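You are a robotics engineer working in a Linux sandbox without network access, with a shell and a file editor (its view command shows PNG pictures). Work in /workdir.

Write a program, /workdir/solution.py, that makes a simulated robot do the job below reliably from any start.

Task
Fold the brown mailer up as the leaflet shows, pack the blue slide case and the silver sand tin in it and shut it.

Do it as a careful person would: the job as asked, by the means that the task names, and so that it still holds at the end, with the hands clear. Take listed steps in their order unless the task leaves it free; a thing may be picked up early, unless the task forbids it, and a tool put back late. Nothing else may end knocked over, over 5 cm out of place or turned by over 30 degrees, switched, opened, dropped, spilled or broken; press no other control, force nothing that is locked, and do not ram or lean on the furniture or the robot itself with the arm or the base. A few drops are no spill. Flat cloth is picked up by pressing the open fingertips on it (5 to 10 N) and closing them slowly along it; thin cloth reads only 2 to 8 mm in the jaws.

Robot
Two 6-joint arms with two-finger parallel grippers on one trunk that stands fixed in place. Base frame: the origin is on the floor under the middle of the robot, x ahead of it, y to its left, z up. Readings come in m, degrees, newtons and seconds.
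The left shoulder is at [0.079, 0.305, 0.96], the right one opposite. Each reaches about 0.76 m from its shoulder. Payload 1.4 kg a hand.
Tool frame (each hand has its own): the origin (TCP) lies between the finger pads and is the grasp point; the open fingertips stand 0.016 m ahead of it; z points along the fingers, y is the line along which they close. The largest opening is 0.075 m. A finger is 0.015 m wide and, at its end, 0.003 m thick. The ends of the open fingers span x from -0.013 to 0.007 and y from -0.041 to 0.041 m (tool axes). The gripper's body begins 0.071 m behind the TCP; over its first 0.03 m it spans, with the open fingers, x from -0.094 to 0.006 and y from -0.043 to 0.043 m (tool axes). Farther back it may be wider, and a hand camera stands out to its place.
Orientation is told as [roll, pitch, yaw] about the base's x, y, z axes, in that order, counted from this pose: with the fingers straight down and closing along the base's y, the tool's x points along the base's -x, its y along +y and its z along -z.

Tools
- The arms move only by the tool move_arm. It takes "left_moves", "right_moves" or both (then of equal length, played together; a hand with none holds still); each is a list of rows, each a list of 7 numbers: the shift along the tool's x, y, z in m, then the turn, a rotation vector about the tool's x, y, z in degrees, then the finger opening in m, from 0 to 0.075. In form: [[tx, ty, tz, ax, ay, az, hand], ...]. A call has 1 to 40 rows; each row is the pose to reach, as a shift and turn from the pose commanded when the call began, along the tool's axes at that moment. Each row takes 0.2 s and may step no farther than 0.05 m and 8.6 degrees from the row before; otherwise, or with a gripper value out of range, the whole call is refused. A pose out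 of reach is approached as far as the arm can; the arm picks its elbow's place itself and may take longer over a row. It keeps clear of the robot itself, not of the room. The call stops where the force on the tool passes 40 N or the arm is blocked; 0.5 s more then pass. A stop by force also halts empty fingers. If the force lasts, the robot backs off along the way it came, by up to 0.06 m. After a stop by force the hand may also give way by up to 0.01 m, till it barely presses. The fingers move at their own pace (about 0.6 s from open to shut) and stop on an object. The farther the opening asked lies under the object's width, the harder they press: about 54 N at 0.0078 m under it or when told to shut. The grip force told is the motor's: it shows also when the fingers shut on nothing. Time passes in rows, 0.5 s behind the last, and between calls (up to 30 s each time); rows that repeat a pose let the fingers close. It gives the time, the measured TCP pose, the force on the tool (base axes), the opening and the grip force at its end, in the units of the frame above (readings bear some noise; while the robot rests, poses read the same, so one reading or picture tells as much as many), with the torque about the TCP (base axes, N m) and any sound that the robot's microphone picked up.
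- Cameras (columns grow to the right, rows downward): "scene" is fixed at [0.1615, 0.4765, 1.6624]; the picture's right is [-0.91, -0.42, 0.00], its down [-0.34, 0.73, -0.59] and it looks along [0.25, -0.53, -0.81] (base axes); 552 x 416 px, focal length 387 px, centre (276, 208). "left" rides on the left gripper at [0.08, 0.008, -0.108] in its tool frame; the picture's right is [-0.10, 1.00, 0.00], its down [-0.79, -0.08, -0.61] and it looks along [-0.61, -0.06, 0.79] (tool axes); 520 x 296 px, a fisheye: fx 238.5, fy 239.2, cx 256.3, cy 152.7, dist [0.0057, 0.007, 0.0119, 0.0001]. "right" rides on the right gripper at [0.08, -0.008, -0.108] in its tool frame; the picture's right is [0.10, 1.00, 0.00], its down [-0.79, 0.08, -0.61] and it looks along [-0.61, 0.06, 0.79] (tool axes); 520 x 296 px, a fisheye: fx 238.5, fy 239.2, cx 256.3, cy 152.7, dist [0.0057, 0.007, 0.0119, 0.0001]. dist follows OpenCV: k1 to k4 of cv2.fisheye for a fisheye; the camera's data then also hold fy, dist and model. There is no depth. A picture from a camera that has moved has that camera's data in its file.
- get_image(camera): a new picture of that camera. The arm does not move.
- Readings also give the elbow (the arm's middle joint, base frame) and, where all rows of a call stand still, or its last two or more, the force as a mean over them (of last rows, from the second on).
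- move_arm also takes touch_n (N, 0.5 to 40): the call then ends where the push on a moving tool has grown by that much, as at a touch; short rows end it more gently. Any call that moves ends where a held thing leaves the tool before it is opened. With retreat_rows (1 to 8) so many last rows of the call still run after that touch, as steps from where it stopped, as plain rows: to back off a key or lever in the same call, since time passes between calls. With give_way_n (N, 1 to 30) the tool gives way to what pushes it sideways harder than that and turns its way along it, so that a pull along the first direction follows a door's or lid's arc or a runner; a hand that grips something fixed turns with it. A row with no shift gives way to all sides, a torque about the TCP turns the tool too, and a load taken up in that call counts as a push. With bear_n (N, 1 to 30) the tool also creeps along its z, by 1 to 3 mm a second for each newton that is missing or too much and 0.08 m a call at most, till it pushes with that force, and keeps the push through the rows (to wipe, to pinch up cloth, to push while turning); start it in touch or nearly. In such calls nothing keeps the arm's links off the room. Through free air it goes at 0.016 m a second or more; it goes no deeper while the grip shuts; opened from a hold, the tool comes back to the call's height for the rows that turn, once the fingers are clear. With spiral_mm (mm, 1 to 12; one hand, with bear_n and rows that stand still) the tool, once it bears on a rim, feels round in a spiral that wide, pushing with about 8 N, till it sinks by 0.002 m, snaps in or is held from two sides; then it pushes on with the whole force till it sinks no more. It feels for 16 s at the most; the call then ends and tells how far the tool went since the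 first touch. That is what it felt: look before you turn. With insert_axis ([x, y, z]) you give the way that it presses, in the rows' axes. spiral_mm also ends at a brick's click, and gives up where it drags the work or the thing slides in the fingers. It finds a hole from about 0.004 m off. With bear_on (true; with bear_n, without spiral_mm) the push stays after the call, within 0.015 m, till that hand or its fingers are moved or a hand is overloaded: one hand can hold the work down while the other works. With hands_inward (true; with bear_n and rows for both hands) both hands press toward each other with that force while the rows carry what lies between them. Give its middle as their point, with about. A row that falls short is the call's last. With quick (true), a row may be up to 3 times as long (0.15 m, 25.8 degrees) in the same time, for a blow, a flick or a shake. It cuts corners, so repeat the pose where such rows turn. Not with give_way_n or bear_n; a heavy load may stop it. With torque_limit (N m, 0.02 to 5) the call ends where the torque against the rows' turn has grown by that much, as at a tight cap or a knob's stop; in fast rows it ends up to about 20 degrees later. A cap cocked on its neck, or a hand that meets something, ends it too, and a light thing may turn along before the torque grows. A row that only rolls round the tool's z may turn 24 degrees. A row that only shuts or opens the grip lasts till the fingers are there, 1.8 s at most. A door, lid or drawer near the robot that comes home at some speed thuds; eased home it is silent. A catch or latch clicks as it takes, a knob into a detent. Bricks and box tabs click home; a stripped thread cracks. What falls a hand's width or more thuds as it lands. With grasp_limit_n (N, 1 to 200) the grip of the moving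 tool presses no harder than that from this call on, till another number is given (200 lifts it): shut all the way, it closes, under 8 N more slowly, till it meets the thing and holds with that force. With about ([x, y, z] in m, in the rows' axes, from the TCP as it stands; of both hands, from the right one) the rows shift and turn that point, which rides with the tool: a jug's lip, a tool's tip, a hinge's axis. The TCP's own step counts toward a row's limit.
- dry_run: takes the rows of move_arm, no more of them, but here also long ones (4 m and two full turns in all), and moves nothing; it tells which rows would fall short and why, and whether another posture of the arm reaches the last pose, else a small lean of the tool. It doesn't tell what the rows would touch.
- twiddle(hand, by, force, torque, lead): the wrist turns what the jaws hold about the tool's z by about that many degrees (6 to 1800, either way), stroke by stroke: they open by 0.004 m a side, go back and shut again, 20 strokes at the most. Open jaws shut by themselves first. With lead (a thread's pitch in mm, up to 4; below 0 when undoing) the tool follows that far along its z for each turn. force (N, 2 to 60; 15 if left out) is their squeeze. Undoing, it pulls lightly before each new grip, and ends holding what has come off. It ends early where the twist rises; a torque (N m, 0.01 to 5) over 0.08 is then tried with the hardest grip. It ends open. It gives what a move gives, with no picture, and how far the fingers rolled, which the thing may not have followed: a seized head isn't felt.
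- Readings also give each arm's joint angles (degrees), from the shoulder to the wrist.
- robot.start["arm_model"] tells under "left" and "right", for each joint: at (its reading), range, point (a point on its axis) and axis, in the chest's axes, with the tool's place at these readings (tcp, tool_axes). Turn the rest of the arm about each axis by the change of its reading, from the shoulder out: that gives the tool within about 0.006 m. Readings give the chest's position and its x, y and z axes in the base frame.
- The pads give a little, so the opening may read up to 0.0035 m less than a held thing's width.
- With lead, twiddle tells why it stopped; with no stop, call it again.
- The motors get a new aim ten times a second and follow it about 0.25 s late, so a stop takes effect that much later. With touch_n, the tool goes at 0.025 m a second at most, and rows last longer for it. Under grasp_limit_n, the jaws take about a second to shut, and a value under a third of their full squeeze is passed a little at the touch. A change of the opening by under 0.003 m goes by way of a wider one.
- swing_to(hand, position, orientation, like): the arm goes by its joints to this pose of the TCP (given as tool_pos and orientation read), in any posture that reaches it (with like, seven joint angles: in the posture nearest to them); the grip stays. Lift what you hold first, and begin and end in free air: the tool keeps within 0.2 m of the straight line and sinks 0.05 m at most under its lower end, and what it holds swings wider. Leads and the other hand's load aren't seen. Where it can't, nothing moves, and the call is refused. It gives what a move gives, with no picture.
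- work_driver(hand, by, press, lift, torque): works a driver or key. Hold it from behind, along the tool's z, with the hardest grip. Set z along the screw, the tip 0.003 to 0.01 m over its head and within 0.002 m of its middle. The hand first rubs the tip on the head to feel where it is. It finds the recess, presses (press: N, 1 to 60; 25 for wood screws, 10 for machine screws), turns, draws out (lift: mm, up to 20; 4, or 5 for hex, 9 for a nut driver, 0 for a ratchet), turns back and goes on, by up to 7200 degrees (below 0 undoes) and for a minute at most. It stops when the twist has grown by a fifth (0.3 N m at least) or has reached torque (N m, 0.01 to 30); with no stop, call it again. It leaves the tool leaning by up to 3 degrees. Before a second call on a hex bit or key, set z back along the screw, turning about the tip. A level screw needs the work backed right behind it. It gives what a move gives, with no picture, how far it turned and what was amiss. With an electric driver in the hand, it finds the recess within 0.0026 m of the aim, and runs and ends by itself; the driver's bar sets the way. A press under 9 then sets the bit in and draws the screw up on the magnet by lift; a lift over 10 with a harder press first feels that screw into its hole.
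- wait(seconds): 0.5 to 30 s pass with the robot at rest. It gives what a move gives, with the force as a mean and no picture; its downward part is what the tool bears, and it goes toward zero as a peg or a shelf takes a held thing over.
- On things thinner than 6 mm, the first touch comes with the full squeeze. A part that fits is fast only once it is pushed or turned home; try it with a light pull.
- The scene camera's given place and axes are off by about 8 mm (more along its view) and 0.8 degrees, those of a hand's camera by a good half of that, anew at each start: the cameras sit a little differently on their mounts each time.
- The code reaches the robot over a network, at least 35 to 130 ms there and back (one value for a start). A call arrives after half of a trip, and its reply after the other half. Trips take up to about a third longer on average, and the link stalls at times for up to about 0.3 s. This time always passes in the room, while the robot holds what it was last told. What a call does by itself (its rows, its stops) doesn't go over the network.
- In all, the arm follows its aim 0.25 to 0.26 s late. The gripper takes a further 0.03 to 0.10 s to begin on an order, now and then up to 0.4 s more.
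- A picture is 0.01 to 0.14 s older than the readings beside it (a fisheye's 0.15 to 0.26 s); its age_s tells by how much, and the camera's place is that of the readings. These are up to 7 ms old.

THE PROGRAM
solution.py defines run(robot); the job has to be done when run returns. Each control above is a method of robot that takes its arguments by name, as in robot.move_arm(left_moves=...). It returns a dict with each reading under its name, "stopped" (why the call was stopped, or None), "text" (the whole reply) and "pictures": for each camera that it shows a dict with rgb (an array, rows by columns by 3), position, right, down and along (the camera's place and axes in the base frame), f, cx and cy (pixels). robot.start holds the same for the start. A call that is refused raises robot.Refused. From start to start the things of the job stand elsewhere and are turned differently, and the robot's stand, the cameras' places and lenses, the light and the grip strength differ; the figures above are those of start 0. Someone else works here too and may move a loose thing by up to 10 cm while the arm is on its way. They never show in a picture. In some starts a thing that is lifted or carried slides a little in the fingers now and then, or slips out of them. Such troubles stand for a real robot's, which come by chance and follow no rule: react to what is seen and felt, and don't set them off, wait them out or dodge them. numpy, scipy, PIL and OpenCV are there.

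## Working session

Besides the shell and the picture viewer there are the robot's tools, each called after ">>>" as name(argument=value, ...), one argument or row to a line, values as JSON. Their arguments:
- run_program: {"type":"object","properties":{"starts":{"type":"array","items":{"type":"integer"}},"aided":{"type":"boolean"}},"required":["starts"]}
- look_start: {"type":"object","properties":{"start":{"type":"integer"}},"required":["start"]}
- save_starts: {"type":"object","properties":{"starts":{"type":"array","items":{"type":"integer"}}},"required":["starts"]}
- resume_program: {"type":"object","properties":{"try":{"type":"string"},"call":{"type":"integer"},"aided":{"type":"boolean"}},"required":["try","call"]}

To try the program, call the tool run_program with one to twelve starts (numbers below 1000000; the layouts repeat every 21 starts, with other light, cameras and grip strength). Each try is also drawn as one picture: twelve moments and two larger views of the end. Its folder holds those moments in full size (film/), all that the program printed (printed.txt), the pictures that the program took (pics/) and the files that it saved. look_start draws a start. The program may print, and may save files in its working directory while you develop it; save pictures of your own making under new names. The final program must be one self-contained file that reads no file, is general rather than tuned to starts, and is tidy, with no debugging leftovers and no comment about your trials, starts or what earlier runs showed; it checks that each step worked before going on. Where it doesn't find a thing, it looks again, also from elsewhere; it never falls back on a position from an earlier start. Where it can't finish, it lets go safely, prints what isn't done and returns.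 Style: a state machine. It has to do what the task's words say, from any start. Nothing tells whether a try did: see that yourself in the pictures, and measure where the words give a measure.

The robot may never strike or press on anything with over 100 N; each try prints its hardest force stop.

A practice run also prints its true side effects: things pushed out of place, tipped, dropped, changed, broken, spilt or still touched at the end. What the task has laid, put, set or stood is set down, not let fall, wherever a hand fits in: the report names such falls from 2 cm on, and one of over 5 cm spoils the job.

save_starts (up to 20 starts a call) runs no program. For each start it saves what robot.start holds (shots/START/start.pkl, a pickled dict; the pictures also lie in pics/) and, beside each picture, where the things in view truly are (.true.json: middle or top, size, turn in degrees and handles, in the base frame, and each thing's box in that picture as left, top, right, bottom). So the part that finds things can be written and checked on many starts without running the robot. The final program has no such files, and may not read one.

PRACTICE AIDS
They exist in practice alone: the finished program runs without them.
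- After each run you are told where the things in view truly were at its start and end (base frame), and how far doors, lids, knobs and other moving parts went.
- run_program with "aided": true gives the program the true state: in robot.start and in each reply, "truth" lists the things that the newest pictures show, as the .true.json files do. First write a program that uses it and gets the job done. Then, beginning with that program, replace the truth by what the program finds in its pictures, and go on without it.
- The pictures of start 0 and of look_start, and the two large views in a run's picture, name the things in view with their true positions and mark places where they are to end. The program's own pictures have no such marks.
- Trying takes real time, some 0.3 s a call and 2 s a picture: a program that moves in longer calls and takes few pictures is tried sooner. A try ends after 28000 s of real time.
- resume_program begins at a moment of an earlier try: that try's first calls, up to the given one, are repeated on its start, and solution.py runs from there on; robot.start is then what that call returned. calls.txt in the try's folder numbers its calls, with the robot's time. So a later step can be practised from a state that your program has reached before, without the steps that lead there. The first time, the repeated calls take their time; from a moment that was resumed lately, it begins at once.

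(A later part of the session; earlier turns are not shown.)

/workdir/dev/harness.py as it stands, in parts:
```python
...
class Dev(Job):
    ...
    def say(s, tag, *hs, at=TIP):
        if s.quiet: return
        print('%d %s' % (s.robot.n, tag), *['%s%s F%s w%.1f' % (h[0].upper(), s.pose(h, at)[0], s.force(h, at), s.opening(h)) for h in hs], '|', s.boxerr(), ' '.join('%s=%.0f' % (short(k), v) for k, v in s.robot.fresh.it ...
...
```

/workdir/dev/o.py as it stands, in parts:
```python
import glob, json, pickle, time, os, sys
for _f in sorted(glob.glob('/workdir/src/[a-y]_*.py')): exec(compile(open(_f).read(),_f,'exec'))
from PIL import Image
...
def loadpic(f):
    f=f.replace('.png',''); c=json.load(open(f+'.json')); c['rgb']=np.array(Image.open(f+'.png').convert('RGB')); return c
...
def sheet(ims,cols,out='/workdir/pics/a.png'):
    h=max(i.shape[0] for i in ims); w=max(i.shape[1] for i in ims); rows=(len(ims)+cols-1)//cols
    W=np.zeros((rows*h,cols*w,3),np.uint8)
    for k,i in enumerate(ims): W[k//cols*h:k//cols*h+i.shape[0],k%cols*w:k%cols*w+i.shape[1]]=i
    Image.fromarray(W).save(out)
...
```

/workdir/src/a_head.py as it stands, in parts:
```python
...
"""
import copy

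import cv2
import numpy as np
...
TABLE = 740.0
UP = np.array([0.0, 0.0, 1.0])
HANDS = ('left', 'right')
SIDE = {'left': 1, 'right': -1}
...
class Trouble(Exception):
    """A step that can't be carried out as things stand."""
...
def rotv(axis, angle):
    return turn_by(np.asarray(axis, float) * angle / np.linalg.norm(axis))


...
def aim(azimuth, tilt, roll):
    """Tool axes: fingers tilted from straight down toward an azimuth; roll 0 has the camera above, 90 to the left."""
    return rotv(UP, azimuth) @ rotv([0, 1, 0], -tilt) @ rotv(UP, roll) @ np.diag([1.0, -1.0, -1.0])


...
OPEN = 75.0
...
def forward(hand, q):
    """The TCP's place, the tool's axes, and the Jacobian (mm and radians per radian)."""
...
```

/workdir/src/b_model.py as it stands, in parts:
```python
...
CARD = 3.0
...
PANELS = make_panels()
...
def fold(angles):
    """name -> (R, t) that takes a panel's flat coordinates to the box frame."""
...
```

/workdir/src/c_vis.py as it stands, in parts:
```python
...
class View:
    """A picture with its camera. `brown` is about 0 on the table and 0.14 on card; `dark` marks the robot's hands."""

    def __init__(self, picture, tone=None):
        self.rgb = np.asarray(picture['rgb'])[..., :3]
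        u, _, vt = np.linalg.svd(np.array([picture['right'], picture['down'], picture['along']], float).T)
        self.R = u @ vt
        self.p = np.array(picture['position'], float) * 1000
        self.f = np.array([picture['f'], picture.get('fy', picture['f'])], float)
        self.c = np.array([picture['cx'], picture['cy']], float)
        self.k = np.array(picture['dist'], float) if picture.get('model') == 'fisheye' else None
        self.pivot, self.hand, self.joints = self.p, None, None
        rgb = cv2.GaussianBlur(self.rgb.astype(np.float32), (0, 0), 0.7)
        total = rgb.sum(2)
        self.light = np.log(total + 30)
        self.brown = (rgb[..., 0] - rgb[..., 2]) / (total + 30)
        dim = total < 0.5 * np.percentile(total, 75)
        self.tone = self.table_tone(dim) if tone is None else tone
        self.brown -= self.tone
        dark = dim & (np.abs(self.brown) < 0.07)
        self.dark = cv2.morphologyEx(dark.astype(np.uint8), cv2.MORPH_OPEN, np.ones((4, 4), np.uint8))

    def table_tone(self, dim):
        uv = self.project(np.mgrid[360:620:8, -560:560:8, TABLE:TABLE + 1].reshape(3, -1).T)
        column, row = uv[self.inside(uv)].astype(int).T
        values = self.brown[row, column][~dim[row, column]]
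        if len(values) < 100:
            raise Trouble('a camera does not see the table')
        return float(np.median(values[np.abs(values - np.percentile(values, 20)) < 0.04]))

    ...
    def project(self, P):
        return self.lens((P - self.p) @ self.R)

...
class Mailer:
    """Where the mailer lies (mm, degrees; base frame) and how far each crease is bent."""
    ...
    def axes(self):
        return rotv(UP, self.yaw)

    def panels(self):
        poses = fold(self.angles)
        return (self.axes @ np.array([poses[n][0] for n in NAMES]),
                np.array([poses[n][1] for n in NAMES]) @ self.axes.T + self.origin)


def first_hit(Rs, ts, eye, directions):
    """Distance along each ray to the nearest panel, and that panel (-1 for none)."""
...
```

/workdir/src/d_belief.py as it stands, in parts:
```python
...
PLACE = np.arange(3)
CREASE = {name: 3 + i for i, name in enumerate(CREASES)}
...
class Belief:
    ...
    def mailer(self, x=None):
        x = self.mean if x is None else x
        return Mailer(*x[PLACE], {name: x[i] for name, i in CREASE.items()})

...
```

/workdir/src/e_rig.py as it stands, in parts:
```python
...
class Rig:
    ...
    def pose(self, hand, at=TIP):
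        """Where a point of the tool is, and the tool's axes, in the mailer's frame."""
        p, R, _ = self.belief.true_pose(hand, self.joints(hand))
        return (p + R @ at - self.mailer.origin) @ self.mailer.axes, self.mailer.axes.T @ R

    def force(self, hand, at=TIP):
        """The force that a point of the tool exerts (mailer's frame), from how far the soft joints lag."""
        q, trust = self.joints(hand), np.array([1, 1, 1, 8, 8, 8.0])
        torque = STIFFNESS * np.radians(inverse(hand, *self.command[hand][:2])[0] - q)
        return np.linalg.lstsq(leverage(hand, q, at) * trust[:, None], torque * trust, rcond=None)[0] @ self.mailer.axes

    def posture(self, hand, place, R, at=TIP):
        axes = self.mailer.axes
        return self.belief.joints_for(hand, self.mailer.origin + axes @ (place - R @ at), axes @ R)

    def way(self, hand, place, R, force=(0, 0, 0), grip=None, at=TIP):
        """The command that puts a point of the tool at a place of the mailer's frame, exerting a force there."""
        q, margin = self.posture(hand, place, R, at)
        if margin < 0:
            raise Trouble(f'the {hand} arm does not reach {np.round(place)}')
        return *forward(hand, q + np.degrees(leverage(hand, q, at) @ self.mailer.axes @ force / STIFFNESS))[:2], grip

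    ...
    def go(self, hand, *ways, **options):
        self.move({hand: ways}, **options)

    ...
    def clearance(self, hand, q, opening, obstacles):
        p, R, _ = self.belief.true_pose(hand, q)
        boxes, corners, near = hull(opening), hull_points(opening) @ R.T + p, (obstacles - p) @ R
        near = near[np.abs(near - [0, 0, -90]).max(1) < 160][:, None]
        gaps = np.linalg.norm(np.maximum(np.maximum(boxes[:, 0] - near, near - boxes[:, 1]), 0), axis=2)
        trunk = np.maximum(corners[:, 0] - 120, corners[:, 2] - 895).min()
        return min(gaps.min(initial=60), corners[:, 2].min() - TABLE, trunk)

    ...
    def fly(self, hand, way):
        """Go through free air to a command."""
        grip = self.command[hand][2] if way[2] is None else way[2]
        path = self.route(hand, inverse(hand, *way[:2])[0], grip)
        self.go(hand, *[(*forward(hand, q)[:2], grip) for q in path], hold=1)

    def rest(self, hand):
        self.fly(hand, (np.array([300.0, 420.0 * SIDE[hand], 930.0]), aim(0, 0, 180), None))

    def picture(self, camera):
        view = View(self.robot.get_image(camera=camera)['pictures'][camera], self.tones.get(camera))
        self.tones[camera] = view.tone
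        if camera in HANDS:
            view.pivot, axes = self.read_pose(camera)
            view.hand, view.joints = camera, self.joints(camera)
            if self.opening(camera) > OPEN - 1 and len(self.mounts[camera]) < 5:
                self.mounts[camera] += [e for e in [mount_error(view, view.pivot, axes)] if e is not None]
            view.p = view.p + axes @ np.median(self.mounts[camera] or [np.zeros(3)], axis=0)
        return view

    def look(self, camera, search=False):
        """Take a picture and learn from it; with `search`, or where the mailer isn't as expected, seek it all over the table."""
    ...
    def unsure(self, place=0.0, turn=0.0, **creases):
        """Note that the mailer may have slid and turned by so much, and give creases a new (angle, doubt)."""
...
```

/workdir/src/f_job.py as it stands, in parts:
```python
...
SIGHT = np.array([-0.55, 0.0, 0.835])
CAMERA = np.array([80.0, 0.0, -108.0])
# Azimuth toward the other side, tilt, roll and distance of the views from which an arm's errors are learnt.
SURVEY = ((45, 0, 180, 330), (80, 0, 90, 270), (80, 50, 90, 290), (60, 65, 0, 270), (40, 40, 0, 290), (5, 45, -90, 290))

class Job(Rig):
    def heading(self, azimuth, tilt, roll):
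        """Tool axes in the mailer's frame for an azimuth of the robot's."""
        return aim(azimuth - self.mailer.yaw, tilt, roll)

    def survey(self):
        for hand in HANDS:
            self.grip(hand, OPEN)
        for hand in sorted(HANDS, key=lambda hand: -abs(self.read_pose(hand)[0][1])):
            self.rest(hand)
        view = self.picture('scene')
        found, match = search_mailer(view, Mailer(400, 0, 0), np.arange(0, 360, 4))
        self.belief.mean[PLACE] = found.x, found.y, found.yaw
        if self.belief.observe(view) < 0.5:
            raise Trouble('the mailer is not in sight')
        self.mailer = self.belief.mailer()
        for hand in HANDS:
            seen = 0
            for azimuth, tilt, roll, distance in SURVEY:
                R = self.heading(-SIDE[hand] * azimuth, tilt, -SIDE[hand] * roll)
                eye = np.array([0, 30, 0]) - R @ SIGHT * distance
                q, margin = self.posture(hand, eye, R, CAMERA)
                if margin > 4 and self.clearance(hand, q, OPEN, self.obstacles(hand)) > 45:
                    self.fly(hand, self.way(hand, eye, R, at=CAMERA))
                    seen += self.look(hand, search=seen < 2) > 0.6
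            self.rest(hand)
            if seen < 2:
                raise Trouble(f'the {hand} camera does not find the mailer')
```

>>> run_program(
  starts=[6,3],
  aided=true,
)

```text
start 6: the program ran to its end; ended at 39 s after 19 calls; force stops 0; side effects: none; picture: runs/019_start6/film.png
truly, at the start (base frame, m): brown mailer middle [0.461, 0.053, 0.741], turned 172.0 degrees; blue slide case middle [0.496, 0.336, 0.749], turned 46.0 degrees; brown mailer inside top [0.46, 0.049, 0.743], turned 172.0 degrees; silver sand tin middle [0.424, -0.367, 0.749], turned -23.0 degrees; brown mailer right lid wing middle [0.337, -0.1, 0.741], turned to 0.0 degrees (shut 90.0, open 0.0); brown mailer right back ear middle [0.341, -0.014, 0.741], turned to 0.0 degrees (shut 90.0, open 0.0); brown mailer lid middle [0.436, -0.114, 0.741], turned to -0.0 degrees (shut 90.0, open 0.0); brown mailer tuck flap middle [0.424, -0.194, 0.741], turned to -0.0 degrees (shut 90.0, open 0.0); brown mailer back wall middle [0.448, -0.032, 0.741], turned to -0.0 degrees (shut 90.0, open 0.0); brown mailer right outer wall middle [0.342, 0.071, 0.741], turned to -0.0 degrees (shut 90.0, open 0.0); brown mailer right wall top middle [0.308, 0.076, 0.741], turned to 0.0 degrees (shut 90.0, open 0.0); brown mailer right inner wall middle [0.274, 0.081, 0.741], turned to 0.0 degrees (shut 90.0, open 0.0); brown mailer left lid wing middle [0.535, -0.129, 0.741], turned to 0.0 degrees (shut 90.0, open 0.0); brown mailer left back ear middle [0.556, -0.046, 0.741], turned to 0.0 degrees (shut 90.0, open 0.0); brown mailer right front ear middle [0.366, 0.152, 0.741], turned to -0.0 degrees (shut 90.0, open 0.0); brown mailer front wall middle [0.473, 0.137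, 0.741], turned to 0.0 degrees (shut 90.0, open 0.0)
truly, at the end (base frame, m): brown mailer middle [0.461, 0.053, 0.741], turned 172.0 degrees; blue slide case middle [0.496, 0.336, 0.749], turned 46.0 degrees; brown mailer inside top [0.46, 0.049, 0.743], turned 172.0 degrees; silver sand tin middle [0.424, -0.367, 0.749], turned -23.0 degrees; brown mailer tuck flap middle [0.424, -0.194, 0.741], turned to -0.0 degrees (shut 90.0, open 0.0); brown mailer right front ear middle [0.366, 0.152, 0.741], turned to -0.0 degrees (shut 90.0, open 0.0); brown mailer right lid wing middle [0.337, -0.1, 0.741], turned to 0.0 degrees (shut 90.0, open 0.0); brown mailer lid middle [0.436, -0.114, 0.741], turned to -0.0 degrees (shut 90.0, open 0.0); brown mailer front wall middle [0.473, 0.137, 0.741], turned to 0.0 degrees (shut 90.0, open 0.0); brown mailer right inner wall middle [0.274, 0.081, 0.741], turned to 0.0 degrees (shut 90.0, open 0.0); brown mailer right wall top middle [0.308, 0.076, 0.741], turned to 0.0 degrees (shut 90.0, open 0.0); brown mailer right outer wall middle [0.342, 0.071, 0.741], turned to -0.0 degrees (shut 90.0, open 0.0); brown mailer left lid wing middle [0.535, -0.129, 0.741], turned to 0.0 degrees (shut 90.0, open 0.0); brown mailer right back ear middle [0.341, -0.014, 0.741], turned to 0.0 degrees (shut 90.0, open 0.0)
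truly, parts that move: brown mailer right lid wing turns from 90 (shut) to 0 (open) degrees: 0 at the start, 0 to 0 on the way, 0 at the end; brown mailer right back ear turns from 90 (shut) to 0 (open) degrees: 0 at the start, 0 to 0 on the way, 0 at the end; brown mailer lid turns from 90 (shut) to 0 (open) degrees: -0 at the start, -0 to -0 on the way, -0 at the end; brown mailer tuck flap turns from 90 (shut) to 0 (open) degrees: -0 at the start, -0 to -0 on the way, -0 at the end; brown mailer back wall turns from 90 (shut) to 0 (open) degrees: -0 at the start, -0 to -0 on the way, -0 at the end; brown mailer right outer wall turns from 90 (shut) to 0 (open) degrees: -0 at the start, -0 to -0 on the way, -0 at the end; brown mailer right wall top turns from 90 (shut) to 0 (open) degrees: 0 at the start, 0 to 0 on the way, 0 at the end; brown mailer right inner wall turns from 90 (shut) to 0 (open) degrees: 0 at the start, 0 to 0 on the way, 0 at the end
7 look left 0.91 box err 2 -3 -1.0 
9 look left 0.91 box err 1 -4 -1.0 
11 look left 0.80 box err 4 -1 -0.8 
14 look right 0.91 box err 6 0 -0.9 
16 look right 0.92 box err 5 0 -0.8 
18 look right 0.81 box err 7 2 -0.9 
gauge [-7.3 -0.9 -0.9] box [453.7  52.1 171.1]
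CHECKPOINT survey call 19 t=39

start 3: the program ran to its end; ended at 17 s after 8 calls; force stops 0; side effects: none; picture: runs/019_start3/film.png
truly, at the start (base frame, m): brown mailer middle [0.31, -0.11, 0.741], turned -145.0 degrees; blue slide case middle [0.287, 0.149, 0.749], turned 76.0 degrees; brown mailer inside top [0.312, -0.114, 0.743], turned -145.0 degrees; silver sand tin middle [0.27, -0.341, 0.749], turned -35.0 degrees; brown mailer front wall middle [0.261, -0.041, 0.741], turned to 0.0 degrees (shut 90.0, open 0.0); brown mailer left front ear middle [0.351, 0.021, 0.741], turned to -0.0 degrees (shut 90.0, open 0.0); brown mailer right front ear middle [0.173, -0.104, 0.741], turned to -0.0 degrees (shut 90.0, open 0.0); brown mailer left outer wall middle [0.408, -0.041, 0.741], turned to -0.0 degrees (shut 90.0, open 0.0); brown mailer left wall top middle [0.437, -0.021, 0.741], turned to 0.0 degrees (shut 90.0, open 0.0); brown mailer right outer wall middle [0.212, -0.179, 0.741], turned to -0.0 degrees (shut 90.0, open 0.0); brown mailer right back ear middle [0.269, -0.242, 0.741], turned to 0.0 degrees (shut 90.0, open 0.0); brown mailer left inner wall middle [0.465, -0.002, 0.741], turned to 0.0 degrees (shut 90.0, open 0.0); brown mailer right lid wing middle [0.325, -0.307, 0.741], turned to 0.0 degrees (shut 90.0, open 0.0); brown mailer back wall middle [0.359, -0.18, 0.741], turned to -0.0 degrees (shut 90.0, open 0.0); brown mailer left back ear middle [0.447, -0.117, 0.741], turned to 0.0 degrees (shut 90.0, open 0.0); brown mailer right wall top middle [0.183, -0.199, 0.741], turned to 0.0 degrees (shut 90.0, open 0.0)
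truly, at the end (base frame, m): brown mailer middle [0.31, -0.11, 0.741], turned -145.0 degrees; blue slide case middle [0.287, 0.149, 0.749], turned 76.0 degrees; brown mailer inside top [0.312, -0.114, 0.743], turned -145.0 degrees; silver sand tin middle [0.27, -0.341, 0.749], turned -35.0 degrees; brown mailer right lid wing middle [0.325, -0.307, 0.741], turned to 0.0 degrees (shut 90.0, open 0.0); brown mailer right back ear middle [0.269, -0.242, 0.741], turned to 0.0 degrees (shut 90.0, open 0.0); brown mailer tuck flap middle [0.453, -0.315, 0.741], turned to -0.0 degrees (shut 90.0, open 0.0); brown mailer lid middle [0.407, -0.249, 0.741], turned to -0.0 degrees (shut 90.0, open 0.0); brown mailer back wall middle [0.359, -0.18, 0.741], turned to -0.0 degrees (shut 90.0, open 0.0); brown mailer right inner wall middle [0.155, -0.219, 0.741], turned to 0.0 degrees (shut 90.0, open 0.0); brown mailer right wall top middle [0.183, -0.199, 0.741], turned to 0.0 degrees (shut 90.0, open 0.0); brown mailer right outer wall middle [0.212, -0.179, 0.741], turned to -0.0 degrees (shut 90.0, open 0.0); brown mailer left lid wing middle [0.489, -0.192, 0.741], turned to 0.0 degrees (shut 90.0, open 0.0); brown mailer left back ear middle [0.447, -0.117, 0.741], turned to 0.0 degrees (shut 90.0, open 0.0); brown mailer right front ear middle [0.173, -0.104, 0.741], turned to -0.0 degrees (shut 90.0, open 0.0); brown mailer front wall middle [0.261, -0.041, 0.741], turned to 0.0 degrees (shut 90.0, open 0.0)
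truly, parts that move: brown mailer front wall turns from 90 (shut) to 0 (open) degrees: 0 at the start, 0 to 0 on the way, 0 at the end; brown mailer left front ear turns from 90 (shut) to 0 (open) degrees: -0 at the start, -0 to -0 on the way, -0 at the end; brown mailer right front ear turns from 90 (shut) to 0 (open) degrees: -0 at the start, -0 to -0 on the way, -0 at the end; brown mailer left outer wall turns from 90 (shut) to 0 (open) degrees: -0 at the start, -0 to -0 on the way, -0 at the end; brown mailer left wall top turns from 90 (shut) to 0 (open) degrees: 0 at the start, 0 to 0 on the way, 0 at the end; brown mailer right outer wall turns from 90 (shut) to 0 (open) degrees: -0 at the start, -0 to -0 on the way, -0 at the end; brown mailer right back ear turns from 90 (shut) to 0 (open) degrees: 0 at the start, 0 to 0 on the way, 0 at the end; brown mailer left inner wall turns from 90 (shut) to 0 (open) degrees: 0 at the start, 0 to 0 on the way, 0 at the end
7 look left 0.89 box err -7 0 -0.8 
call 8 Traceback (most recent call last):
  File "solution.py", line 857, in dev_run
    f, *args = name.split(':'); getattr(j, f)(*[eval(a) for a in args]); name = name.replace(':', '').replace("'", '')
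                                ~~~~~~~~~~~~~^^^^^^^^^^^^^^^^^^^^^^^^^^
  File "solution.py", line 801, in survey
    raise Trouble(f'the {hand} camera does not find the mailer')
<run_path>.Trouble: the left camera does not find the mailer
```

```bash
cd /workdir/src; python3 - <<'EOF'
s=open('f_job.py').read()
a=s.index("# Azimuth toward"); b=s.index("class Job")
s=s[:a]+"\n\n"+s[b:]
a=s.index("        for hand in HANDS:\n            seen = 0")
s=s[:a]+'''        for hand in HANDS:
            seen = 0
            for q in self.viewpoints(hand):
                self.fly(hand, (*forward(hand, q)[:2], None))
                seen += self.look(hand, search=seen < 2) > 0.6
            self.rest(hand)
            if seen < 3:
                raise Trouble(f'the {hand} camera does not find the mailer')

    def viewpoints(self, hand, count=5):
        """Postures as unlike as can be from which a hand's camera overlooks the mailer, the highest first."""
        obstacles, options = self.obstacles(hand), []
        for azimuth, tilt, roll, distance in itertools.product((0, 30, 60, 90), (0, 20, 40, 60), range(0, 360, 45), (270, 330)):
            R = self.heading(-SIDE[hand] * azimuth, tilt, roll)
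            eye = np.array([0, 30, 0]) - R @ SIGHT * distance
            q, margin = self.posture(hand, eye, R, CAMERA)
            if margin > 6 and eye[2] > 170 and (self.mailer.axes @ eye)[0] < 40 and self.clearance(hand, q, OPEN, obstacles) > 45:
                options.append((eye[2], q))
        chosen = [max(options, key=lambda option: option[0])[1]]
        while len(chosen) < count:
            chosen.append(max((q for _, q in options), key=lambda q: np.linalg.norm((q - chosen) * [2, 2, 2, 1, 1, 0.6], axis=1).min()))
        return chosen[:1] + sorted(chosen[1:], key=lambda q: q[5] * np.sign(chosen[0][5]), reverse=True)

'''
open('f_job.py','w').write(s)
h=open('a_head.py').read().replace("import copy\n","import copy\nimport itertools\n"); open('a_head.py','w').write(h)
EOF
cat >> /workdir/dev/o.py <<'EOF'
class FakeRobot:
    """plays moves perfectly; no pictures"""
    def __init__(s,k=6): s.start=pickle.load(open(f'/workdir/shots/{k}/start.pkl','rb'))
def offline(x,y,yaw,**ang):
    j=Job(FakeRobot()); j.belief.mean[PLACE]=x,y,yaw
    for k,v in ang.items(): j.belief.mean[CREASE[k]]=v
    j.mailer=j.belief.mailer(); return j
EOF
cat > /tmp/t.py <<'EOF'
exec(open('/workdir/dev/o.py').read())
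for x,y in ((310,-110),(320,40),(550,64),(430,-200),(460,53)):
    j=offline(x,y,30); j.reading=dict(j.reading); j.reading['right_tool_pos']=[.3,-.42,.93]
    for h in HANDS:
        t0=time.time(); V=j.viewpoints(h); print(x,y,h,round(time.time()-t0,1))
        if h=='left':
            for q in V: p,R,_=forward(h,q); print('   ',q.round(),p.round(),(p+R@CAMERA).round())
EOF
python3 /tmp/t.py
```

```text
310 -110 left 0.3
    [ 65.  23.  95.  53. 108. -71.] [305. -12. 922.] [ 321.   44. 1043.]
    [ 50.   7. 123.  30.  87. -54.] [295.  60. 873.] [299. 166. 955.]
    [ 31.   9. 157. -28.  42.  95.] [223.  25. 886.] [167.  90. 989.]
    [ 54.  24. 107.  32.  78. 101.] [247. -89. 867.] [ 190. -106.  988.]
    [ 65.  48.  54.  79.  90. 110.] [ 223. -156.  908.] [ 167. -212. 1016.]
310 -110 right 0.3
320 40 left 0.3
    [ 15.  -1. 133.  36.  52. 109.] [305.  96. 934.] [ 305.  104. 1068.]
    [ 53.  17. 101.  61.  90.  98.] [233.  -6. 908.] [ 177.  -62. 1016.]
    [-10.  13. 145.  38.  31.  26.] [233. 175. 886.] [177. 240. 989.]
    [ 15.   1. 131.  43.  71. -74.] [305. 219. 863.] [305. 331. 937.]
    [ 53.   5. 132.  31. 106. -84.] [310. 114. 867.] [327. 171. 988.]
320 40 right 0.3
550 64 left 0.3
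    [ 5. 49. 60. 67. 50. 96.] [535. 120. 934.] [ 535.  128. 1068.]
    [ -0.  21. 138. -20.  41.  94.] [418. 149. 886.] [337. 177. 989.]
    [ 38.  29.  93.  42. 102.  81.] [410.  18. 873.] [320. -38. 955.]
    [ 30.  10. 134.  -0. 109. -66.] [427. 191. 868.] [358. 271. 951.]
    [ 13.  40.  84.  42.  76. -90.] [534. 188. 834.] [538. 295. 916.]
550 64 right 0.3
430 -200 left 0.3
    [52. 55. 43. 66. 78. 98.] [ 343. -184.  922.] [ 287. -200. 1043.]
    [ 33.  31. 121. -16.  44.  98.] [343. -65. 886.] [287.   0. 989.]
    [ 41.  44.  70.  53.  75. -47.] [415. -21. 863.] [415.  91. 937.]
    [ 58.  23. 116.   4. 108. -68.] [372. -32. 868.] [352.  72. 951.]
    [  79.   52.   75.   35.  148. -112.] [ 321. -174.  912.] [ 267. -174. 1035.]
430 -200 right 0.3
460 53 left 0.3
    [  7.  28.  96.  50.  50. 100.] [445. 109. 934.] [ 445.  117. 1068.]
    [ 37.  46.  57.  77.  90. 112.] [419. -19. 908.] [ 398.  -96. 1016.]
    [  2.   7. 160. -30.  43.  97.] [328. 138. 886.] [247. 166. 989.]
    [ 22.  38.  71.  71.  90. -83.] [471. 177. 908.] [ 492.  254. 1016.]
    [  42.    0.  137.   11.  115. -101.] [392. 151. 914.] [ 366.  207. 1034.]
460 53 right 0.3
```

```bash
cd /workdir/src; cat > g_walls.py <<'EOF'
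    # ------------------------------------------------------------ small skills
    def spot(self, name, x, y, z=CARD / 2, **angles):
        """A point of a panel, and the panel's inward normal, with some creases at other angles than the present ones."""
        R, t = fold(self.mailer.angles | angles)[name]
        return R @ [x, y, z] + t, R[:, 2]

    def flat_side(self, hand, place, azimuth, *tilts):
        """The roll with which the fingers' flat side faces an azimuth and the arm is farthest from its limits."""
        return max((90, -90), key=lambda roll: min(self.posture(hand, place, aim(azimuth, tilt, roll))[1] for tilt in tilts))

    def press(self, hand, place, R, force=16.0):
        """Hold the card down with the shut fingertips."""
        place = np.array(place, float)
        self.fly(hand, self.way(hand, place + 45 * UP, R, grip=0))
        self.look(hand)
        self.go(hand, self.way(hand, place + 8 * UP, R), step=20)
        self.go(hand, self.way(hand, place, R), self.way(hand, place, R, -force * UP), step=6)

    def lift(self, hand, height=50.0):
        place, R = self.pose(hand)
        self.go(hand, self.way(hand, place + 4 * UP, R), self.way(hand, place + height * UP, R), step=20)

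    def touch_table(self, hand, place, R, at):
        """Lower a fingertip till the arm lags behind; returns the height at which it stands."""
        for z in np.arange(-2.0, -15, -3):
            self.go(hand, self.way(hand, place + z * UP, R, at=at), step=5)
            height = self.pose(hand, at)[0][2]
            if height - z > 1.8:
                return height
        raise Trouble('the table is not where it was seen')

    def scoop(self, hand, name, edge, upto=36, push=5.0):
        """Give a flap that lies flat a first bend: a fingertip bears against its cut edge and lifts it by friction."""
        _, hinge, out, _ = PANELS[name]
        edge = np.array([*edge, 0.0])
        length, azimuth = (edge - hinge) @ out, np.degrees(np.arctan2(-out[1], -out[0]))
        roll = self.flat_side(hand, edge, azimuth, -10, -30)
        R = aim(azimuth, -10, roll)
        at = np.array([0.0, -2 * np.sign(out @ R[:, 1]), 16.0])
        self.fly(hand, self.way(hand, edge + 10 * out + 40 * UP, R, grip=0, at=at))
        self.look(hand)
        self.go(hand, self.way(hand, edge + 8 * out + 5 * UP, R, at=at), step=20)
        edge[2] = self.touch_table(hand, edge + 8 * out, R, at)
        self.say('touch', hand, at=at)
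        self.go(hand, *[self.way(hand, edge + gap * out, R, -force * out - 1.5 * UP, at=at) for gap, force in ((8, 0), (0, 1), (0, push))], step=4)
        edge += out * ((self.pose(hand, at)[0] - edge) @ out)
        self.say('push', hand, at=at)
        self.go(hand, self.way(hand, edge, R, -push * out - 1.5 * UP, at=at), step=4)
        edge += out * ((self.pose(hand, at)[0] - edge) @ out)
        self.say('push', hand, at=at)
        ways = []
        for angle in range(3, upto + 1, 3):
            turn = rotv(np.cross(out, UP), angle)
            R = aim(azimuth, -10 - 0.6 * angle, roll)
            ways.append(self.way(hand, edge + length * (turn @ out - out), R, turn @ (min(1.2, angle / 12) * UP - push * out), at=at))
        for k in range(0, len(ways), 4):
            self.go(hand, *ways[k:k + 4], step=6)
            self.say('arc', hand, at=at)
        held = -self.force(hand, at) @ turn @ out > push / 2
        place = self.pose(hand, at)[0]
        self.go(hand, self.way(hand, place + 3 * turn @ out, R, at=at), self.way(hand, place + 25 * out + 10 * UP, R, at=at), step=10)
        self.unsure(2, 1, **{name: (12, 6)})
        self.look(hand)
        return held

    def bend(self, hand, name, x, y, angles, R, radius, step=12):
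        """Push a panel's outer face round its crease through the given angles."""
        ways = []
        for angle in angles:
            place, normal = self.spot(name, x, y, -2.0, **{name: angle})
            ways.append(self.way(hand, place, R, normal * (50 + 0.9 * angle) / radius))
        self.go(hand, *ways, step=step)

    # ------------------------------------------------------------ front and back wall
    def sideways(self):
        """The hands at the front wall and at the lid, and the mailer's x toward the robot, while the lid points to one side."""
        return ('right', 'left', -1) if self.mailer.axes[1, 1] > 0 else ('left', 'right', 1)

    def raise_front(self):
        first, second, near = self.sideways()
        x = 32 * near
        self.press(second, (x, 25, 4), aim(-90, 50, 90 * near))
        self.say('hold', second)
        print(self.scoop(first, 'front', (x, -117.3)))
        R = aim(90, 52, -90 * near)
        self.fly(first, self.way(first, (x, -140, 25), R))
        self.look(first)
        self.go(first, self.way(first, (x, -126, 4), R), self.way(first, (x, -108, 4), R), step=10)
        self.say('under', first)
        for angles in (range(10, 91, 10), range(100, 141, 10), range(150, 171, 10)):
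            self.bend(first, 'front', x, -102, angles, R, 48)
            self.say('bend', first, second)
        self.go(first, self.way(first, self.spot('front', x, -102, -2.0, front=178)[0], R, -12 * UP), step=6)
        self.say('flat', first)
        self.unsure(2, 1, front=(176, 4))
        self.lift(second)
        self.look(second)

    def scoop_tuck(self):
        first, second, near = self.sideways()
        print(self.scoop(second, 'tuck', (20 * near, 279.5)))

EOF
cd /workdir; ./mk "survey raise_front scoop_tuck"
```

```text
(no output)
```

>>> run_program(
  starts=[6],
  aided=true,
)

```text
start 6: the program ran to its end; ended at 39 s after 16 calls; force stops 0; side effects: none; picture: runs/020_start6/film.png
truly, at the start (base frame, m): brown mailer middle [0.461, 0.053, 0.741], turned 172.0 degrees; blue slide case middle [0.496, 0.336, 0.749], turned 46.0 degrees; brown mailer inside top [0.46, 0.049, 0.743], turned 172.0 degrees; silver sand tin middle [0.424, -0.367, 0.749], turned -23.0 degrees; brown mailer right lid wing middle [0.337, -0.1, 0.741], turned to 0.0 degrees (shut 90.0, open 0.0); brown mailer right back ear middle [0.341, -0.014, 0.741], turned to 0.0 degrees (shut 90.0, open 0.0); brown mailer lid middle [0.436, -0.114, 0.741], turned to -0.0 degrees (shut 90.0, open 0.0); brown mailer tuck flap middle [0.424, -0.194, 0.741], turned to -0.0 degrees (shut 90.0, open 0.0); brown mailer back wall middle [0.448, -0.032, 0.741], turned to -0.0 degrees (shut 90.0, open 0.0); brown mailer right outer wall middle [0.342, 0.071, 0.741], turned to -0.0 degrees (shut 90.0, open 0.0); brown mailer right wall top middle [0.308, 0.076, 0.741], turned to 0.0 degrees (shut 90.0, open 0.0); brown mailer right inner wall middle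 [0.274, 0.081, 0.741], turned to 0.0 degrees (shut 90.0, open 0.0); brown mailer left lid wing middle [0.535, -0.129, 0.741], turned to 0.0 degrees (shut 90.0, open 0.0); brown mailer left back ear middle [0.556, -0.046, 0.741], turned to 0.0 degrees (shut 90.0, open 0.0); brown mailer right front ear middle [0.366, 0.152, 0.741], turned to -0.0 degrees (shut 90.0, open 0.0); brown mailer front wall middle [0.473, 0.137, 0.741], turned to 0.0 degrees (shut 90.0, open 0.0)
truly, at the end (base frame, m): brown mailer middle [0.461, 0.053, 0.741], turned 172.0 degrees; blue slide case middle [0.496, 0.336, 0.749], turned 46.0 degrees; brown mailer inside top [0.46, 0.049, 0.743], turned 172.0 degrees; silver sand tin middle [0.424, -0.367, 0.749], turned -23.0 degrees; brown mailer tuck flap middle [0.424, -0.194, 0.741], turned to -0.0 degrees (shut 90.0, open 0.0); brown mailer right front ear middle [0.366, 0.152, 0.741], turned to -0.0 degrees (shut 90.0, open 0.0); brown mailer right lid wing middle [0.337, -0.1, 0.741], turned to 0.0 degrees (shut 90.0, open 0.0); brown mailer lid middle [0.436, -0.114, 0.741], turned to -0.0 degrees (shut 90.0, open 0.0); brown mailer front wall middle [0.473, 0.137, 0.741], turned to 0.0 degrees (shut 90.0, open 0.0); brown mailer right inner wall middle [0.274, 0.081, 0.741], turned to 0.0 degrees (shut 90.0, open 0.0); brown mailer right wall top middle [0.308, 0.076, 0.741], turned to 0.0 degrees (shut 90.0, open 0.0); brown mailer right outer wall middle [0.342, 0.071, 0.741], turned to -0.0 degrees (shut 90.0, open 0.0); brown mailer left lid wing middle [0.535, -0.129, 0.741], turned to 0.0 degrees (shut 90.0, open 0.0); brown mailer right back ear middle [0.341, -0.014, 0.741], turned to 0.0 degrees (shut 90.0, open 0.0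); brown mailer back wall middle [0.448, -0.032, 0.741], turned to -0.0 degrees (shut 90.0, open 0.0); brown mailer left front ear middle [0.581, 0.12, 0.741], turned to -0.0 degrees (shut 90.0, open 0.0)
truly, parts that move: brown mailer right lid wing turns from 90 (shut) to 0 (open) degrees: 0 at the start, 0 to 0 on the way, 0 at the end; brown mailer right back ear turns from 90 (shut) to 0 (open) degrees: 0 at the start, 0 to 0 on the way, 0 at the end; brown mailer lid turns from 90 (shut) to 0 (open) degrees: -0 at the start, -0 to -0 on the way, -0 at the end; brown mailer tuck flap turns from 90 (shut) to 0 (open) degrees: -0 at the start, -0 to -0 on the way, -0 at the end; brown mailer back wall turns from 90 (shut) to 0 (open) degrees: -0 at the start, -0 to -0 on the way, -0 at the end; brown mailer right outer wall turns from 90 (shut) to 0 (open) degrees: -0 at the start, -0 to -0 on the way, -0 at the end; brown mailer right wall top turns from 90 (shut) to 0 (open) degrees: 0 at the start, 0 to 0 on the way, 0 at the end; brown mailer right inner wall turns from 90 (shut) to 0 (open) degrees: 0 at the start, 0 to 0 on the way, 0 at the end
7 look left 0.03 box err 6 -3 -0.8 
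9 look left 0.00 box err 6 -3 -0.8 
11 look left 0.00 box err 6 -3 -0.8 
13 look left 0.00 box err 6 -3 -0.8 
15 look left 0.00 box err 6 -3 -0.8 
call 16 Traceback (most recent call last):
  File "solution.py", line 968, in dev_run
    f, *args = name.split(':'); getattr(j, f)(*[eval(a) for a in args]); name = name.replace(':', '').replace("'", '')
                                ~~~~~~~~~~~~~^^^^^^^^^^^^^^^^^^^^^^^^^^
  File "solution.py", line 796, in survey
    raise Trouble(f'the {hand} camera does not find the mailer')
<run_path>.Trouble: the left camera does not find the mailer
```

```bash
cd /workdir; ls runs/020_start6/pics | head -30; cat > /tmp/t.py <<'EOF'
exec(open('/workdir/dev/o.py').read())
S=pickle.load(open('/workdir/runs/020_start6/shots.pkl','rb')); print([(s['n'],s['cam'],round(s['view']['tone'],3)) for s in S])
sheet([loadpic(f)['rgb'] for f in sorted(glob.glob('/workdir/runs/020_start6/pics/*left.png'))[1:5]],2)
EOF
python3 /tmp/t.py
```

```text
000_left.json
000_left.png
000_right.json
000_right.png
000_scene.json
000_scene.png
006_scene.json
006_scene.png
009_left.json
009_left.png
011_left.json
011_left.png
014_left.json
014_left.png
016_left.json
016_left.png
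019_left.json
019_left.pngTraceback (most recent call last):
  File "/tmp/t.py", line 1, in <module>
    exec(open('/workdir/dev/o.py').read())
    ~~~~^^^^^^^^^^^^^^^^^^^^^^^^^^^^^^^^^^
  File "<string>", line 2, in <module>
  File "/workdir/src/g_walls.py", line 2
    def spot(self, name, x, y, z=CARD / 2, **angles):
IndentationError: unexpected indent
```

View /workdir/pics/a.png

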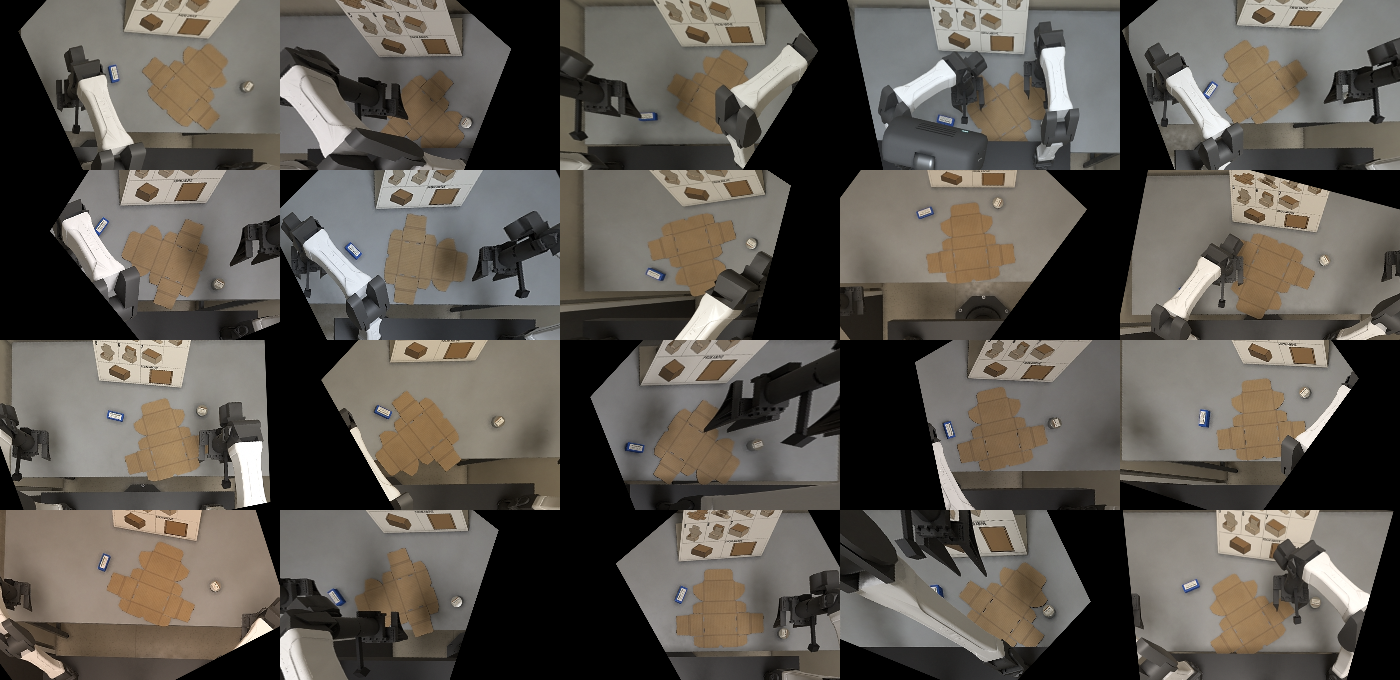

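```bash
cd /workdir; python3 - <<'EOF'
o=open('dev/o.py').read().replace("for _f in sorted(glob.glob('/workdir/src/[a-y]_*.py')): exec(compile(open(_f).read(),_f,'exec'))","open('/tmp/all.py','w').write(''.join(open(_f).read() for _f in sorted(glob.glob('/workdir/src/[a-y]_*.py')))); exec(compile(open('/tmp/all.py').read(),'/tmp/all.py','exec'))")
open('dev/o.py','w').write(o)
v=open('src/c_vis.py').read()
v=v.replace("def __init__(self, picture, tone=None):","def __init__(self, picture, tone=None, mailer=None):").replace("self.table_tone(dim) if","self.table_tone(dim, mailer) if")
v=v.replace('''    def table_tone(self, dim):
        uv = self.project(np.mgrid[360:620:8, -560:560:8, TABLE:TABLE + 1].reshape(3, -1).T)
''','''    def table_tone(self, dim, mailer):
        P = np.mgrid[360:640:8, -560:560:8, TABLE:TABLE + 1].reshape(3, -1).T
        if mailer is not None:
            P = P[first_hit(*mailer.panels(), self.p, P - self.p)[1] < 0]
        uv = self.project(P)
''')
open('src/c_vis.py','w').write(v)
r=open('src/e_rig.py').read().replace("self.tones.get(camera))","self.tones.get(camera), self.mailer if camera in HANDS else None)")
open('src/e_rig.py','w').write(r)
EOF
cat > /tmp/t.py <<'EOF'
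exec(open('/workdir/dev/o.py').read())
S=pickle.load(open('/workdir/runs/020_start6/shots.pkl','rb')); print([(s['n'],s['cam'],round(s['view']['tone'],3)) for s in S])
for f in sorted(glob.glob('/workdir/runs/020_start6/pics/*left.png')): print(f[-12:],View(loadpic(f),None,Mailer(455,57,171)).tone)
EOF
python3 /tmp/t.py; ./mk "survey raise_front scoop_tuck"
```

```text
[(5, 'scene', -0.023), (7, 'left', 0.049), (9, 'left', 0.049), (11, 'left', 0.049), (13, 'left', 0.049), (15, 'left', 0.049)]
000_left.png -0.019527532160282135
009_left.png -0.02020912431180477
011_left.png -0.020302511751651764
014_left.png -0.018526937812566757
016_left.png -0.016391552984714508
019_left.png -0.018213752657175064
```

>>> run_program(
  starts=[6],
  aided=true,
)

```text
start 6: the program ran to its end; ended at 122 s after 62 calls; force stops 0; side effects: sample mailer is still touched; sample mailer front is still touched; picture: runs/021_start6/film.png
truly, at the start (base frame, m): brown mailer middle [0.461, 0.053, 0.741], turned 172.0 degrees; blue slide case middle [0.496, 0.336, 0.749], turned 46.0 degrees; brown mailer inside top [0.46, 0.049, 0.743], turned 172.0 degrees; silver sand tin middle [0.424, -0.367, 0.749], turned -23.0 degrees; brown mailer right lid wing middle [0.337, -0.1, 0.741], turned to 0.0 degrees (shut 90.0, open 0.0); brown mailer right back ear middle [0.341, -0.014, 0.741], turned to 0.0 degrees (shut 90.0, open 0.0); brown mailer lid middle [0.436, -0.114, 0.741], turned to -0.0 degrees (shut 90.0, open 0.0); brown mailer tuck flap middle [0.424, -0.194, 0.741], turned to -0.0 degrees (shut 90.0, open 0.0); brown mailer back wall middle [0.448, -0.032, 0.741], turned to -0.0 degrees (shut 90.0, open 0.0); brown mailer right outer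 wall middle [0.342, 0.071, 0.741], turned to -0.0 degrees (shut 90.0, open 0.0); brown mailer right wall top middle [0.308, 0.076, 0.741], turned to 0.0 degrees (shut 90.0, open 0.0); brown mailer right inner wall middle [0.274, 0.081, 0.741], turned to 0.0 degrees (shut 90.0, open 0.0); brown mailer left lid wing middle [0.535, -0.129, 0.741], turned to 0.0 degrees (shut 90.0, open 0.0); brown mailer left back ear middle [0.556, -0.046, 0.741], turned to 0.0 degrees (shut 90.0, open 0.0); brown mailer right front ear middle [0.366, 0.152, 0.741], turned to -0.0 degrees (shut 90.0, open 0.0); brown mailer front wall middle [0.473, 0.137, 0.741], turned to 0.0 degrees (shut 90.0, open 0.0)
truly, at the end (base frame, m): brown mailer middle [0.459, 0.04, 0.741], turned 172.0 degrees; blue slide case middle [0.496, 0.336, 0.749], turned 46.0 degrees; brown mailer inside top [0.459, 0.036, 0.743], turned 172.0 degrees; silver sand tin middle [0.424, -0.367, 0.749], turned -23.0 degrees; brown mailer front wall middle [0.47, 0.121, 0.756], turned to 28.1 degrees (shut 90.0, open 0.0); brown mailer tuck flap middle [0.425, -0.207, 0.742], turned to 0.8 degrees (shut 90.0, open 0.0); brown mailer right front ear middle [0.363, 0.135, 0.756], turned to 0.0 degrees (shut 90.0, open 0.0); brown mailer right outer wall middle [0.34, 0.056, 0.742], turned to 0.3 degrees (shut 90.0, open 0.0); brown mailer back wall middle [0.448, -0.045, 0.741], turned to -0.0 degrees (shut 90.0, open 0.0); brown mailer right wall top middle [0.306, 0.061, 0.742], turned to -0.1 degrees (shut 90.0, open 0.0); brown mailer lid middle [0.436, -0.128, 0.742], turned to 0.2 degrees (shut 90.0, open 0.0); brown mailer right back ear middle [0.34, -0.029, 0.742], turned to 0.3 degrees (shut 90.0, open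 0.0); brown mailer right lid wing middle [0.337, -0.114, 0.742], turned to 0.1 degrees (shut 90.0, open 0.0); brown mailer left outer wall middle [0.578, 0.023, 0.742], turned to 0.8 degrees (shut 90.0, open 0.0); brown mailer right inner wall middle [0.272, 0.066, 0.742], turned to -0.1 degrees (shut 90.0, open 0.0); brown mailer left lid wing middle [0.535, -0.142, 0.742], turned to 0.0 degrees (shut 90.0, open 0.0)
truly, parts that move: brown mailer right lid wing turns from 90 (shut) to 0 (open) degrees: 0 at the start, 0 to 0.1 on the way, 0.1 at the end; brown mailer right back ear turns from 90 (shut) to 0 (open) degrees: 0 at the start, 0 to 0.3 on the way, 0.3 at the end; brown mailer lid turns from 90 (shut) to 0 (open) degrees: -0 at the start, -0.1 to 7.6 on the way, 0.2 at the end; brown mailer tuck flap turns from 90 (shut) to 0 (open) degrees: -0 at the start, -0 to 5.5 on the way, 0.8 at the end; brown mailer back wall turns from 90 (shut) to 0 (open) degrees: -0 at the start, -0 to 2.4 on the way, -0 at the end; brown mailer right outer wall turns from 90 (shut) to 0 (open) degrees: -0 at the start, -0 to 0.3 on the way, 0.3 at the end; brown mailer right wall top turns from 90 (shut) to 0 (open) degrees: 0 at the start, -0.1 to 0 on the way, -0.1 at the end; brown mailer right inner wall turns from 90 (shut) to 0 (open) degrees: 0 at the start, -0.1 to 0 on the way, -0.1 at the end
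7 look left 0.90 box err 4 -3 -1.0 
9 look left 0.81 box err 4 -1 -0.9 
11 look left 0.82 box err 3 -1 -0.8 
13 look left 0.82 box err 4 -1 -0.8 
15 look left 0.86 box err 4 -0 -0.8 
18 look right 0.91 box err 5 -0 -0.9 
20 look right 0.79 box err 6 2 -0.8 
22 look right 0.81 box err 7 2 -1.0 
24 look right 0.86 box err 7 2 -1.0 
26 look right 0.81 box err 7 2 -1.0 
gauge [-7.3 -1.  -1. ] box [453.7  52.  171. ]
CHECKPOINT survey call 27 t=69
29 look right 0.87 box err 0 0 -0.0 
31 hold R[38.7 29.8 -3. ] F[ -0.4   1.3 -14. ] w0.0 | box err 0 0 -0.0 
33 look left 0.81 box err 1 0 0.1 
35 touch L[  33.5 -125.     1.9] F[ 0.2 -0.5 -3.8] w0.0 | box err 1 0 0.1 
36 push L[  33.2 -114.1    2.3] F[-0.   4.4 -2.1] w0.0 | box err 1 0 0.1 
37 push L[  33.3 -113.4    1.7] F[-0.4  5.1 -1.2] w0.0 | box err 1 0 0.1 
38 arc L[  32.9 -112.4   14.6] F[-0.6  5.5  0.7] w0.0 | box err 1 0 0.1 front=11
39 arc L[ 26.6 -86.   19.7] F[0.  0.4 0.9] w0.0 | box err 1 0 0.1 
40 arc L[ 27.7 -79.6  27.3] F[ 0.1 -0.   0.7] w0.0 | box err 1 0 0.1 
42 look left 0.79 box err 1 1 0.1 front=0(+7~4)
False
44 look left 0.69 box err 1 -1 0.1 front=0(+3~1)
45 under L[  32.  -115.4    4. ] F[ 0.2  4.9 -2.9] w0.0 | box err 1 -1 0.1 
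46 bend L[ 32.6 -53.4  63.3] F[ 0.2  5.5 -5.4] w0.0 R[39.6 33.8 -3. ] F[ -0.3  -2.7 -16.4] w0.0 | box err 2 -13 0.1 front=77
47 bend L[ 31.4 -21.2  31.9] F[ 0.1  2.2 -1.8] w0.0 R[39.6 33.8 -3. ] F[ -0.3  -2.6 -16.3] w0.0 | box err 2 -13 0.1 front=36
48 bend L[ 30.4 -15.2   5.6] F[ 0.4  3.4 -3.2] w0.0 R[39.6 33.8 -3. ] F[ -0.3  -2.5 -16.3] w0.0 | box err 2 -13 0.1 front=31
49 flat L[ 31.6 -15.6   1.2] F[ -0.1   4.7 -13.1] w0.0 | box err 2 -13 0.1 front=29
51 look right 0.12 box err 2 -13 0.1 front=28(+148~4)
CHECKPOINT raise_front call 51 t=106
53 look right 0.74 box err 3 2 1.0 front=28(+148~4)
55 touch R[ 20.1 286.7   0.6] F[ 0.2  0.5 -3.7] w0.0 | box err 3 2 1.0 front=28
56 push R[ 20.6 276.5   1. ] F[-0.1 -4.5 -2.3] w0.0 | box err 3 2 1.0 front=28
57 push R[ 20.5 276.3   1.4] F[ 0.2 -4.8 -2.8] w0.0 | box err 3 2 1.0 front=28
58 arc R[ 20.6 275.6  13.9] F[ 0.3 -4.9 -1.7] w0.0 | box err 3 2 1.0 front=28 lid=2
59 arc R[ 20.7 274.6  26. ] F[ 0.4 -5.3 -2.3] w0.0 | box err 3 2 1.0 front=28 back=2 lid=5 tuck=3
60 arc R[ 21.  271.8  38. ] F[ 0.4 -6.3 -2.7] w0.0 | box err 3 2 1.0 front=28 back=2 lid=8 tuck=6
62 look right 0.92 box err 3 4 1.0 front=28(+148~4) tuck=1(+8~4)
True
CHECKPOINT scoop_tuck call 62 t=122
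```

```bash
cd /workdir; cat runs/017_start6/printed.txt | cut -c1-330; cat runs/013_start14/printed.txt | head -14 | cut -c1-200; sed -n 34,42p runs/021_start6/calls.txt
```

```text
tilt 0 g 0.0 pre 2.5 fol 0.0 down 1.5 roll 0 z0 -1.8 push [  32.1 -113.8   -1.1] F[ 0.   2.8 -2.2]: 0.0/1.8 1.9/1.8 5.2/1.7 7.6/2.9 -0.0/15.5 rest -0.0
tilt 10 g 0.0 pre 5.0 fol 0.0 down 1.5 roll 0 z0 -1.5 push [  31.2 -112.1   -0.4] F[ 0.2  5.3 -2.6]: -0.0/1.8 1.0/2.0 3.5/2.1 6.9/2.5 9.6/2.3 0.0/19.6 rest 0.0
tilt 8 g 0.075 pre 2.5 fol 0.0 down 1.5 roll 0 z0 -1.2 push [  33.2 -112.4   -0.8] F[-0.   2.7 -1.9]: 0.4/1.2 3.2/1.3 0.9/7.7 0.9/12.0 rest 0.9
tilt -10 g 0.0 pre 5.0 fol 0.0 down 1.5 roll 0 z0 -1.6 push [  31.7 -113.2   -1.1] F[ 0.1  5.2 -1.9]: 1.3/1.0 4.0/0.7 7.0/0.7 9.8/1.0 12.3/0.9 14.0/0.8 17.4/1.0 rest 2.0
tilt 0 g 0.0 pre 9 fol 0.0 down 1.5 roll 0 z0 -1.3 push [  31.7 -109.8   -0.8] F[ 0.4  9.3 -2.1]: 2.4/-1.0 4.3/-0.7 6.9/-0.9 9.8/-1.0 12.9/-1.0 14.8/-0.5 17.3/-1.0 rest 4.0
[ 0.435  -2.3186 -5.3   ]
--- 0 0.0 5
touch [  39.2 -125.4   -0.9] [ 0.5  0.4 -3.1] 0 
push [  40.9 -119.5   -0.2] [ 0.2  5.9 -2.3] 0 
unload [  40.7 -119.6    0.2] [ 0.2  5.5 -1.4] 0 
a2 [  40.6 -119.3    0.9] [-0.1  5.2  0.8] 0 
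a5 [  40.6 -119.1    3.7] [-0.1  5.   1.4] 0 F=3
a8 [  40.7 -118.6    6.6] [-0.2  5.   2. ] 0 F=5
a12 [  40.7 -117.8   11.1] [-0.2  5.1  1.8] 0 F=10
a18 [  41.3 -115.7   17.4] [-0.4  5.3  2.2]  F=16
a25 [  41.5 -113.2   24.6] [-0.6  5.4  1.6]  F=23
a35 [  41.8 -108.5   33.2] [-0.7  5.2  1.7]  F=32
a50 [ 42.2 -98.2  45.7] [-0.5  4.8 -0.3]  F=47
a65 [ 42.2 -85.1  55.2] [-0.4  4.3 -2.3]  F=62
34 80.7 s move_arm
35 81.7 s move_arm
36 84.3 s move_arm
37 85.0 s move_arm
38 86.4 s move_arm
39 87.8 s move_arm
40 89.3 s move_arm
41 90.7 s move_arm
42 90.8 s get_image
```

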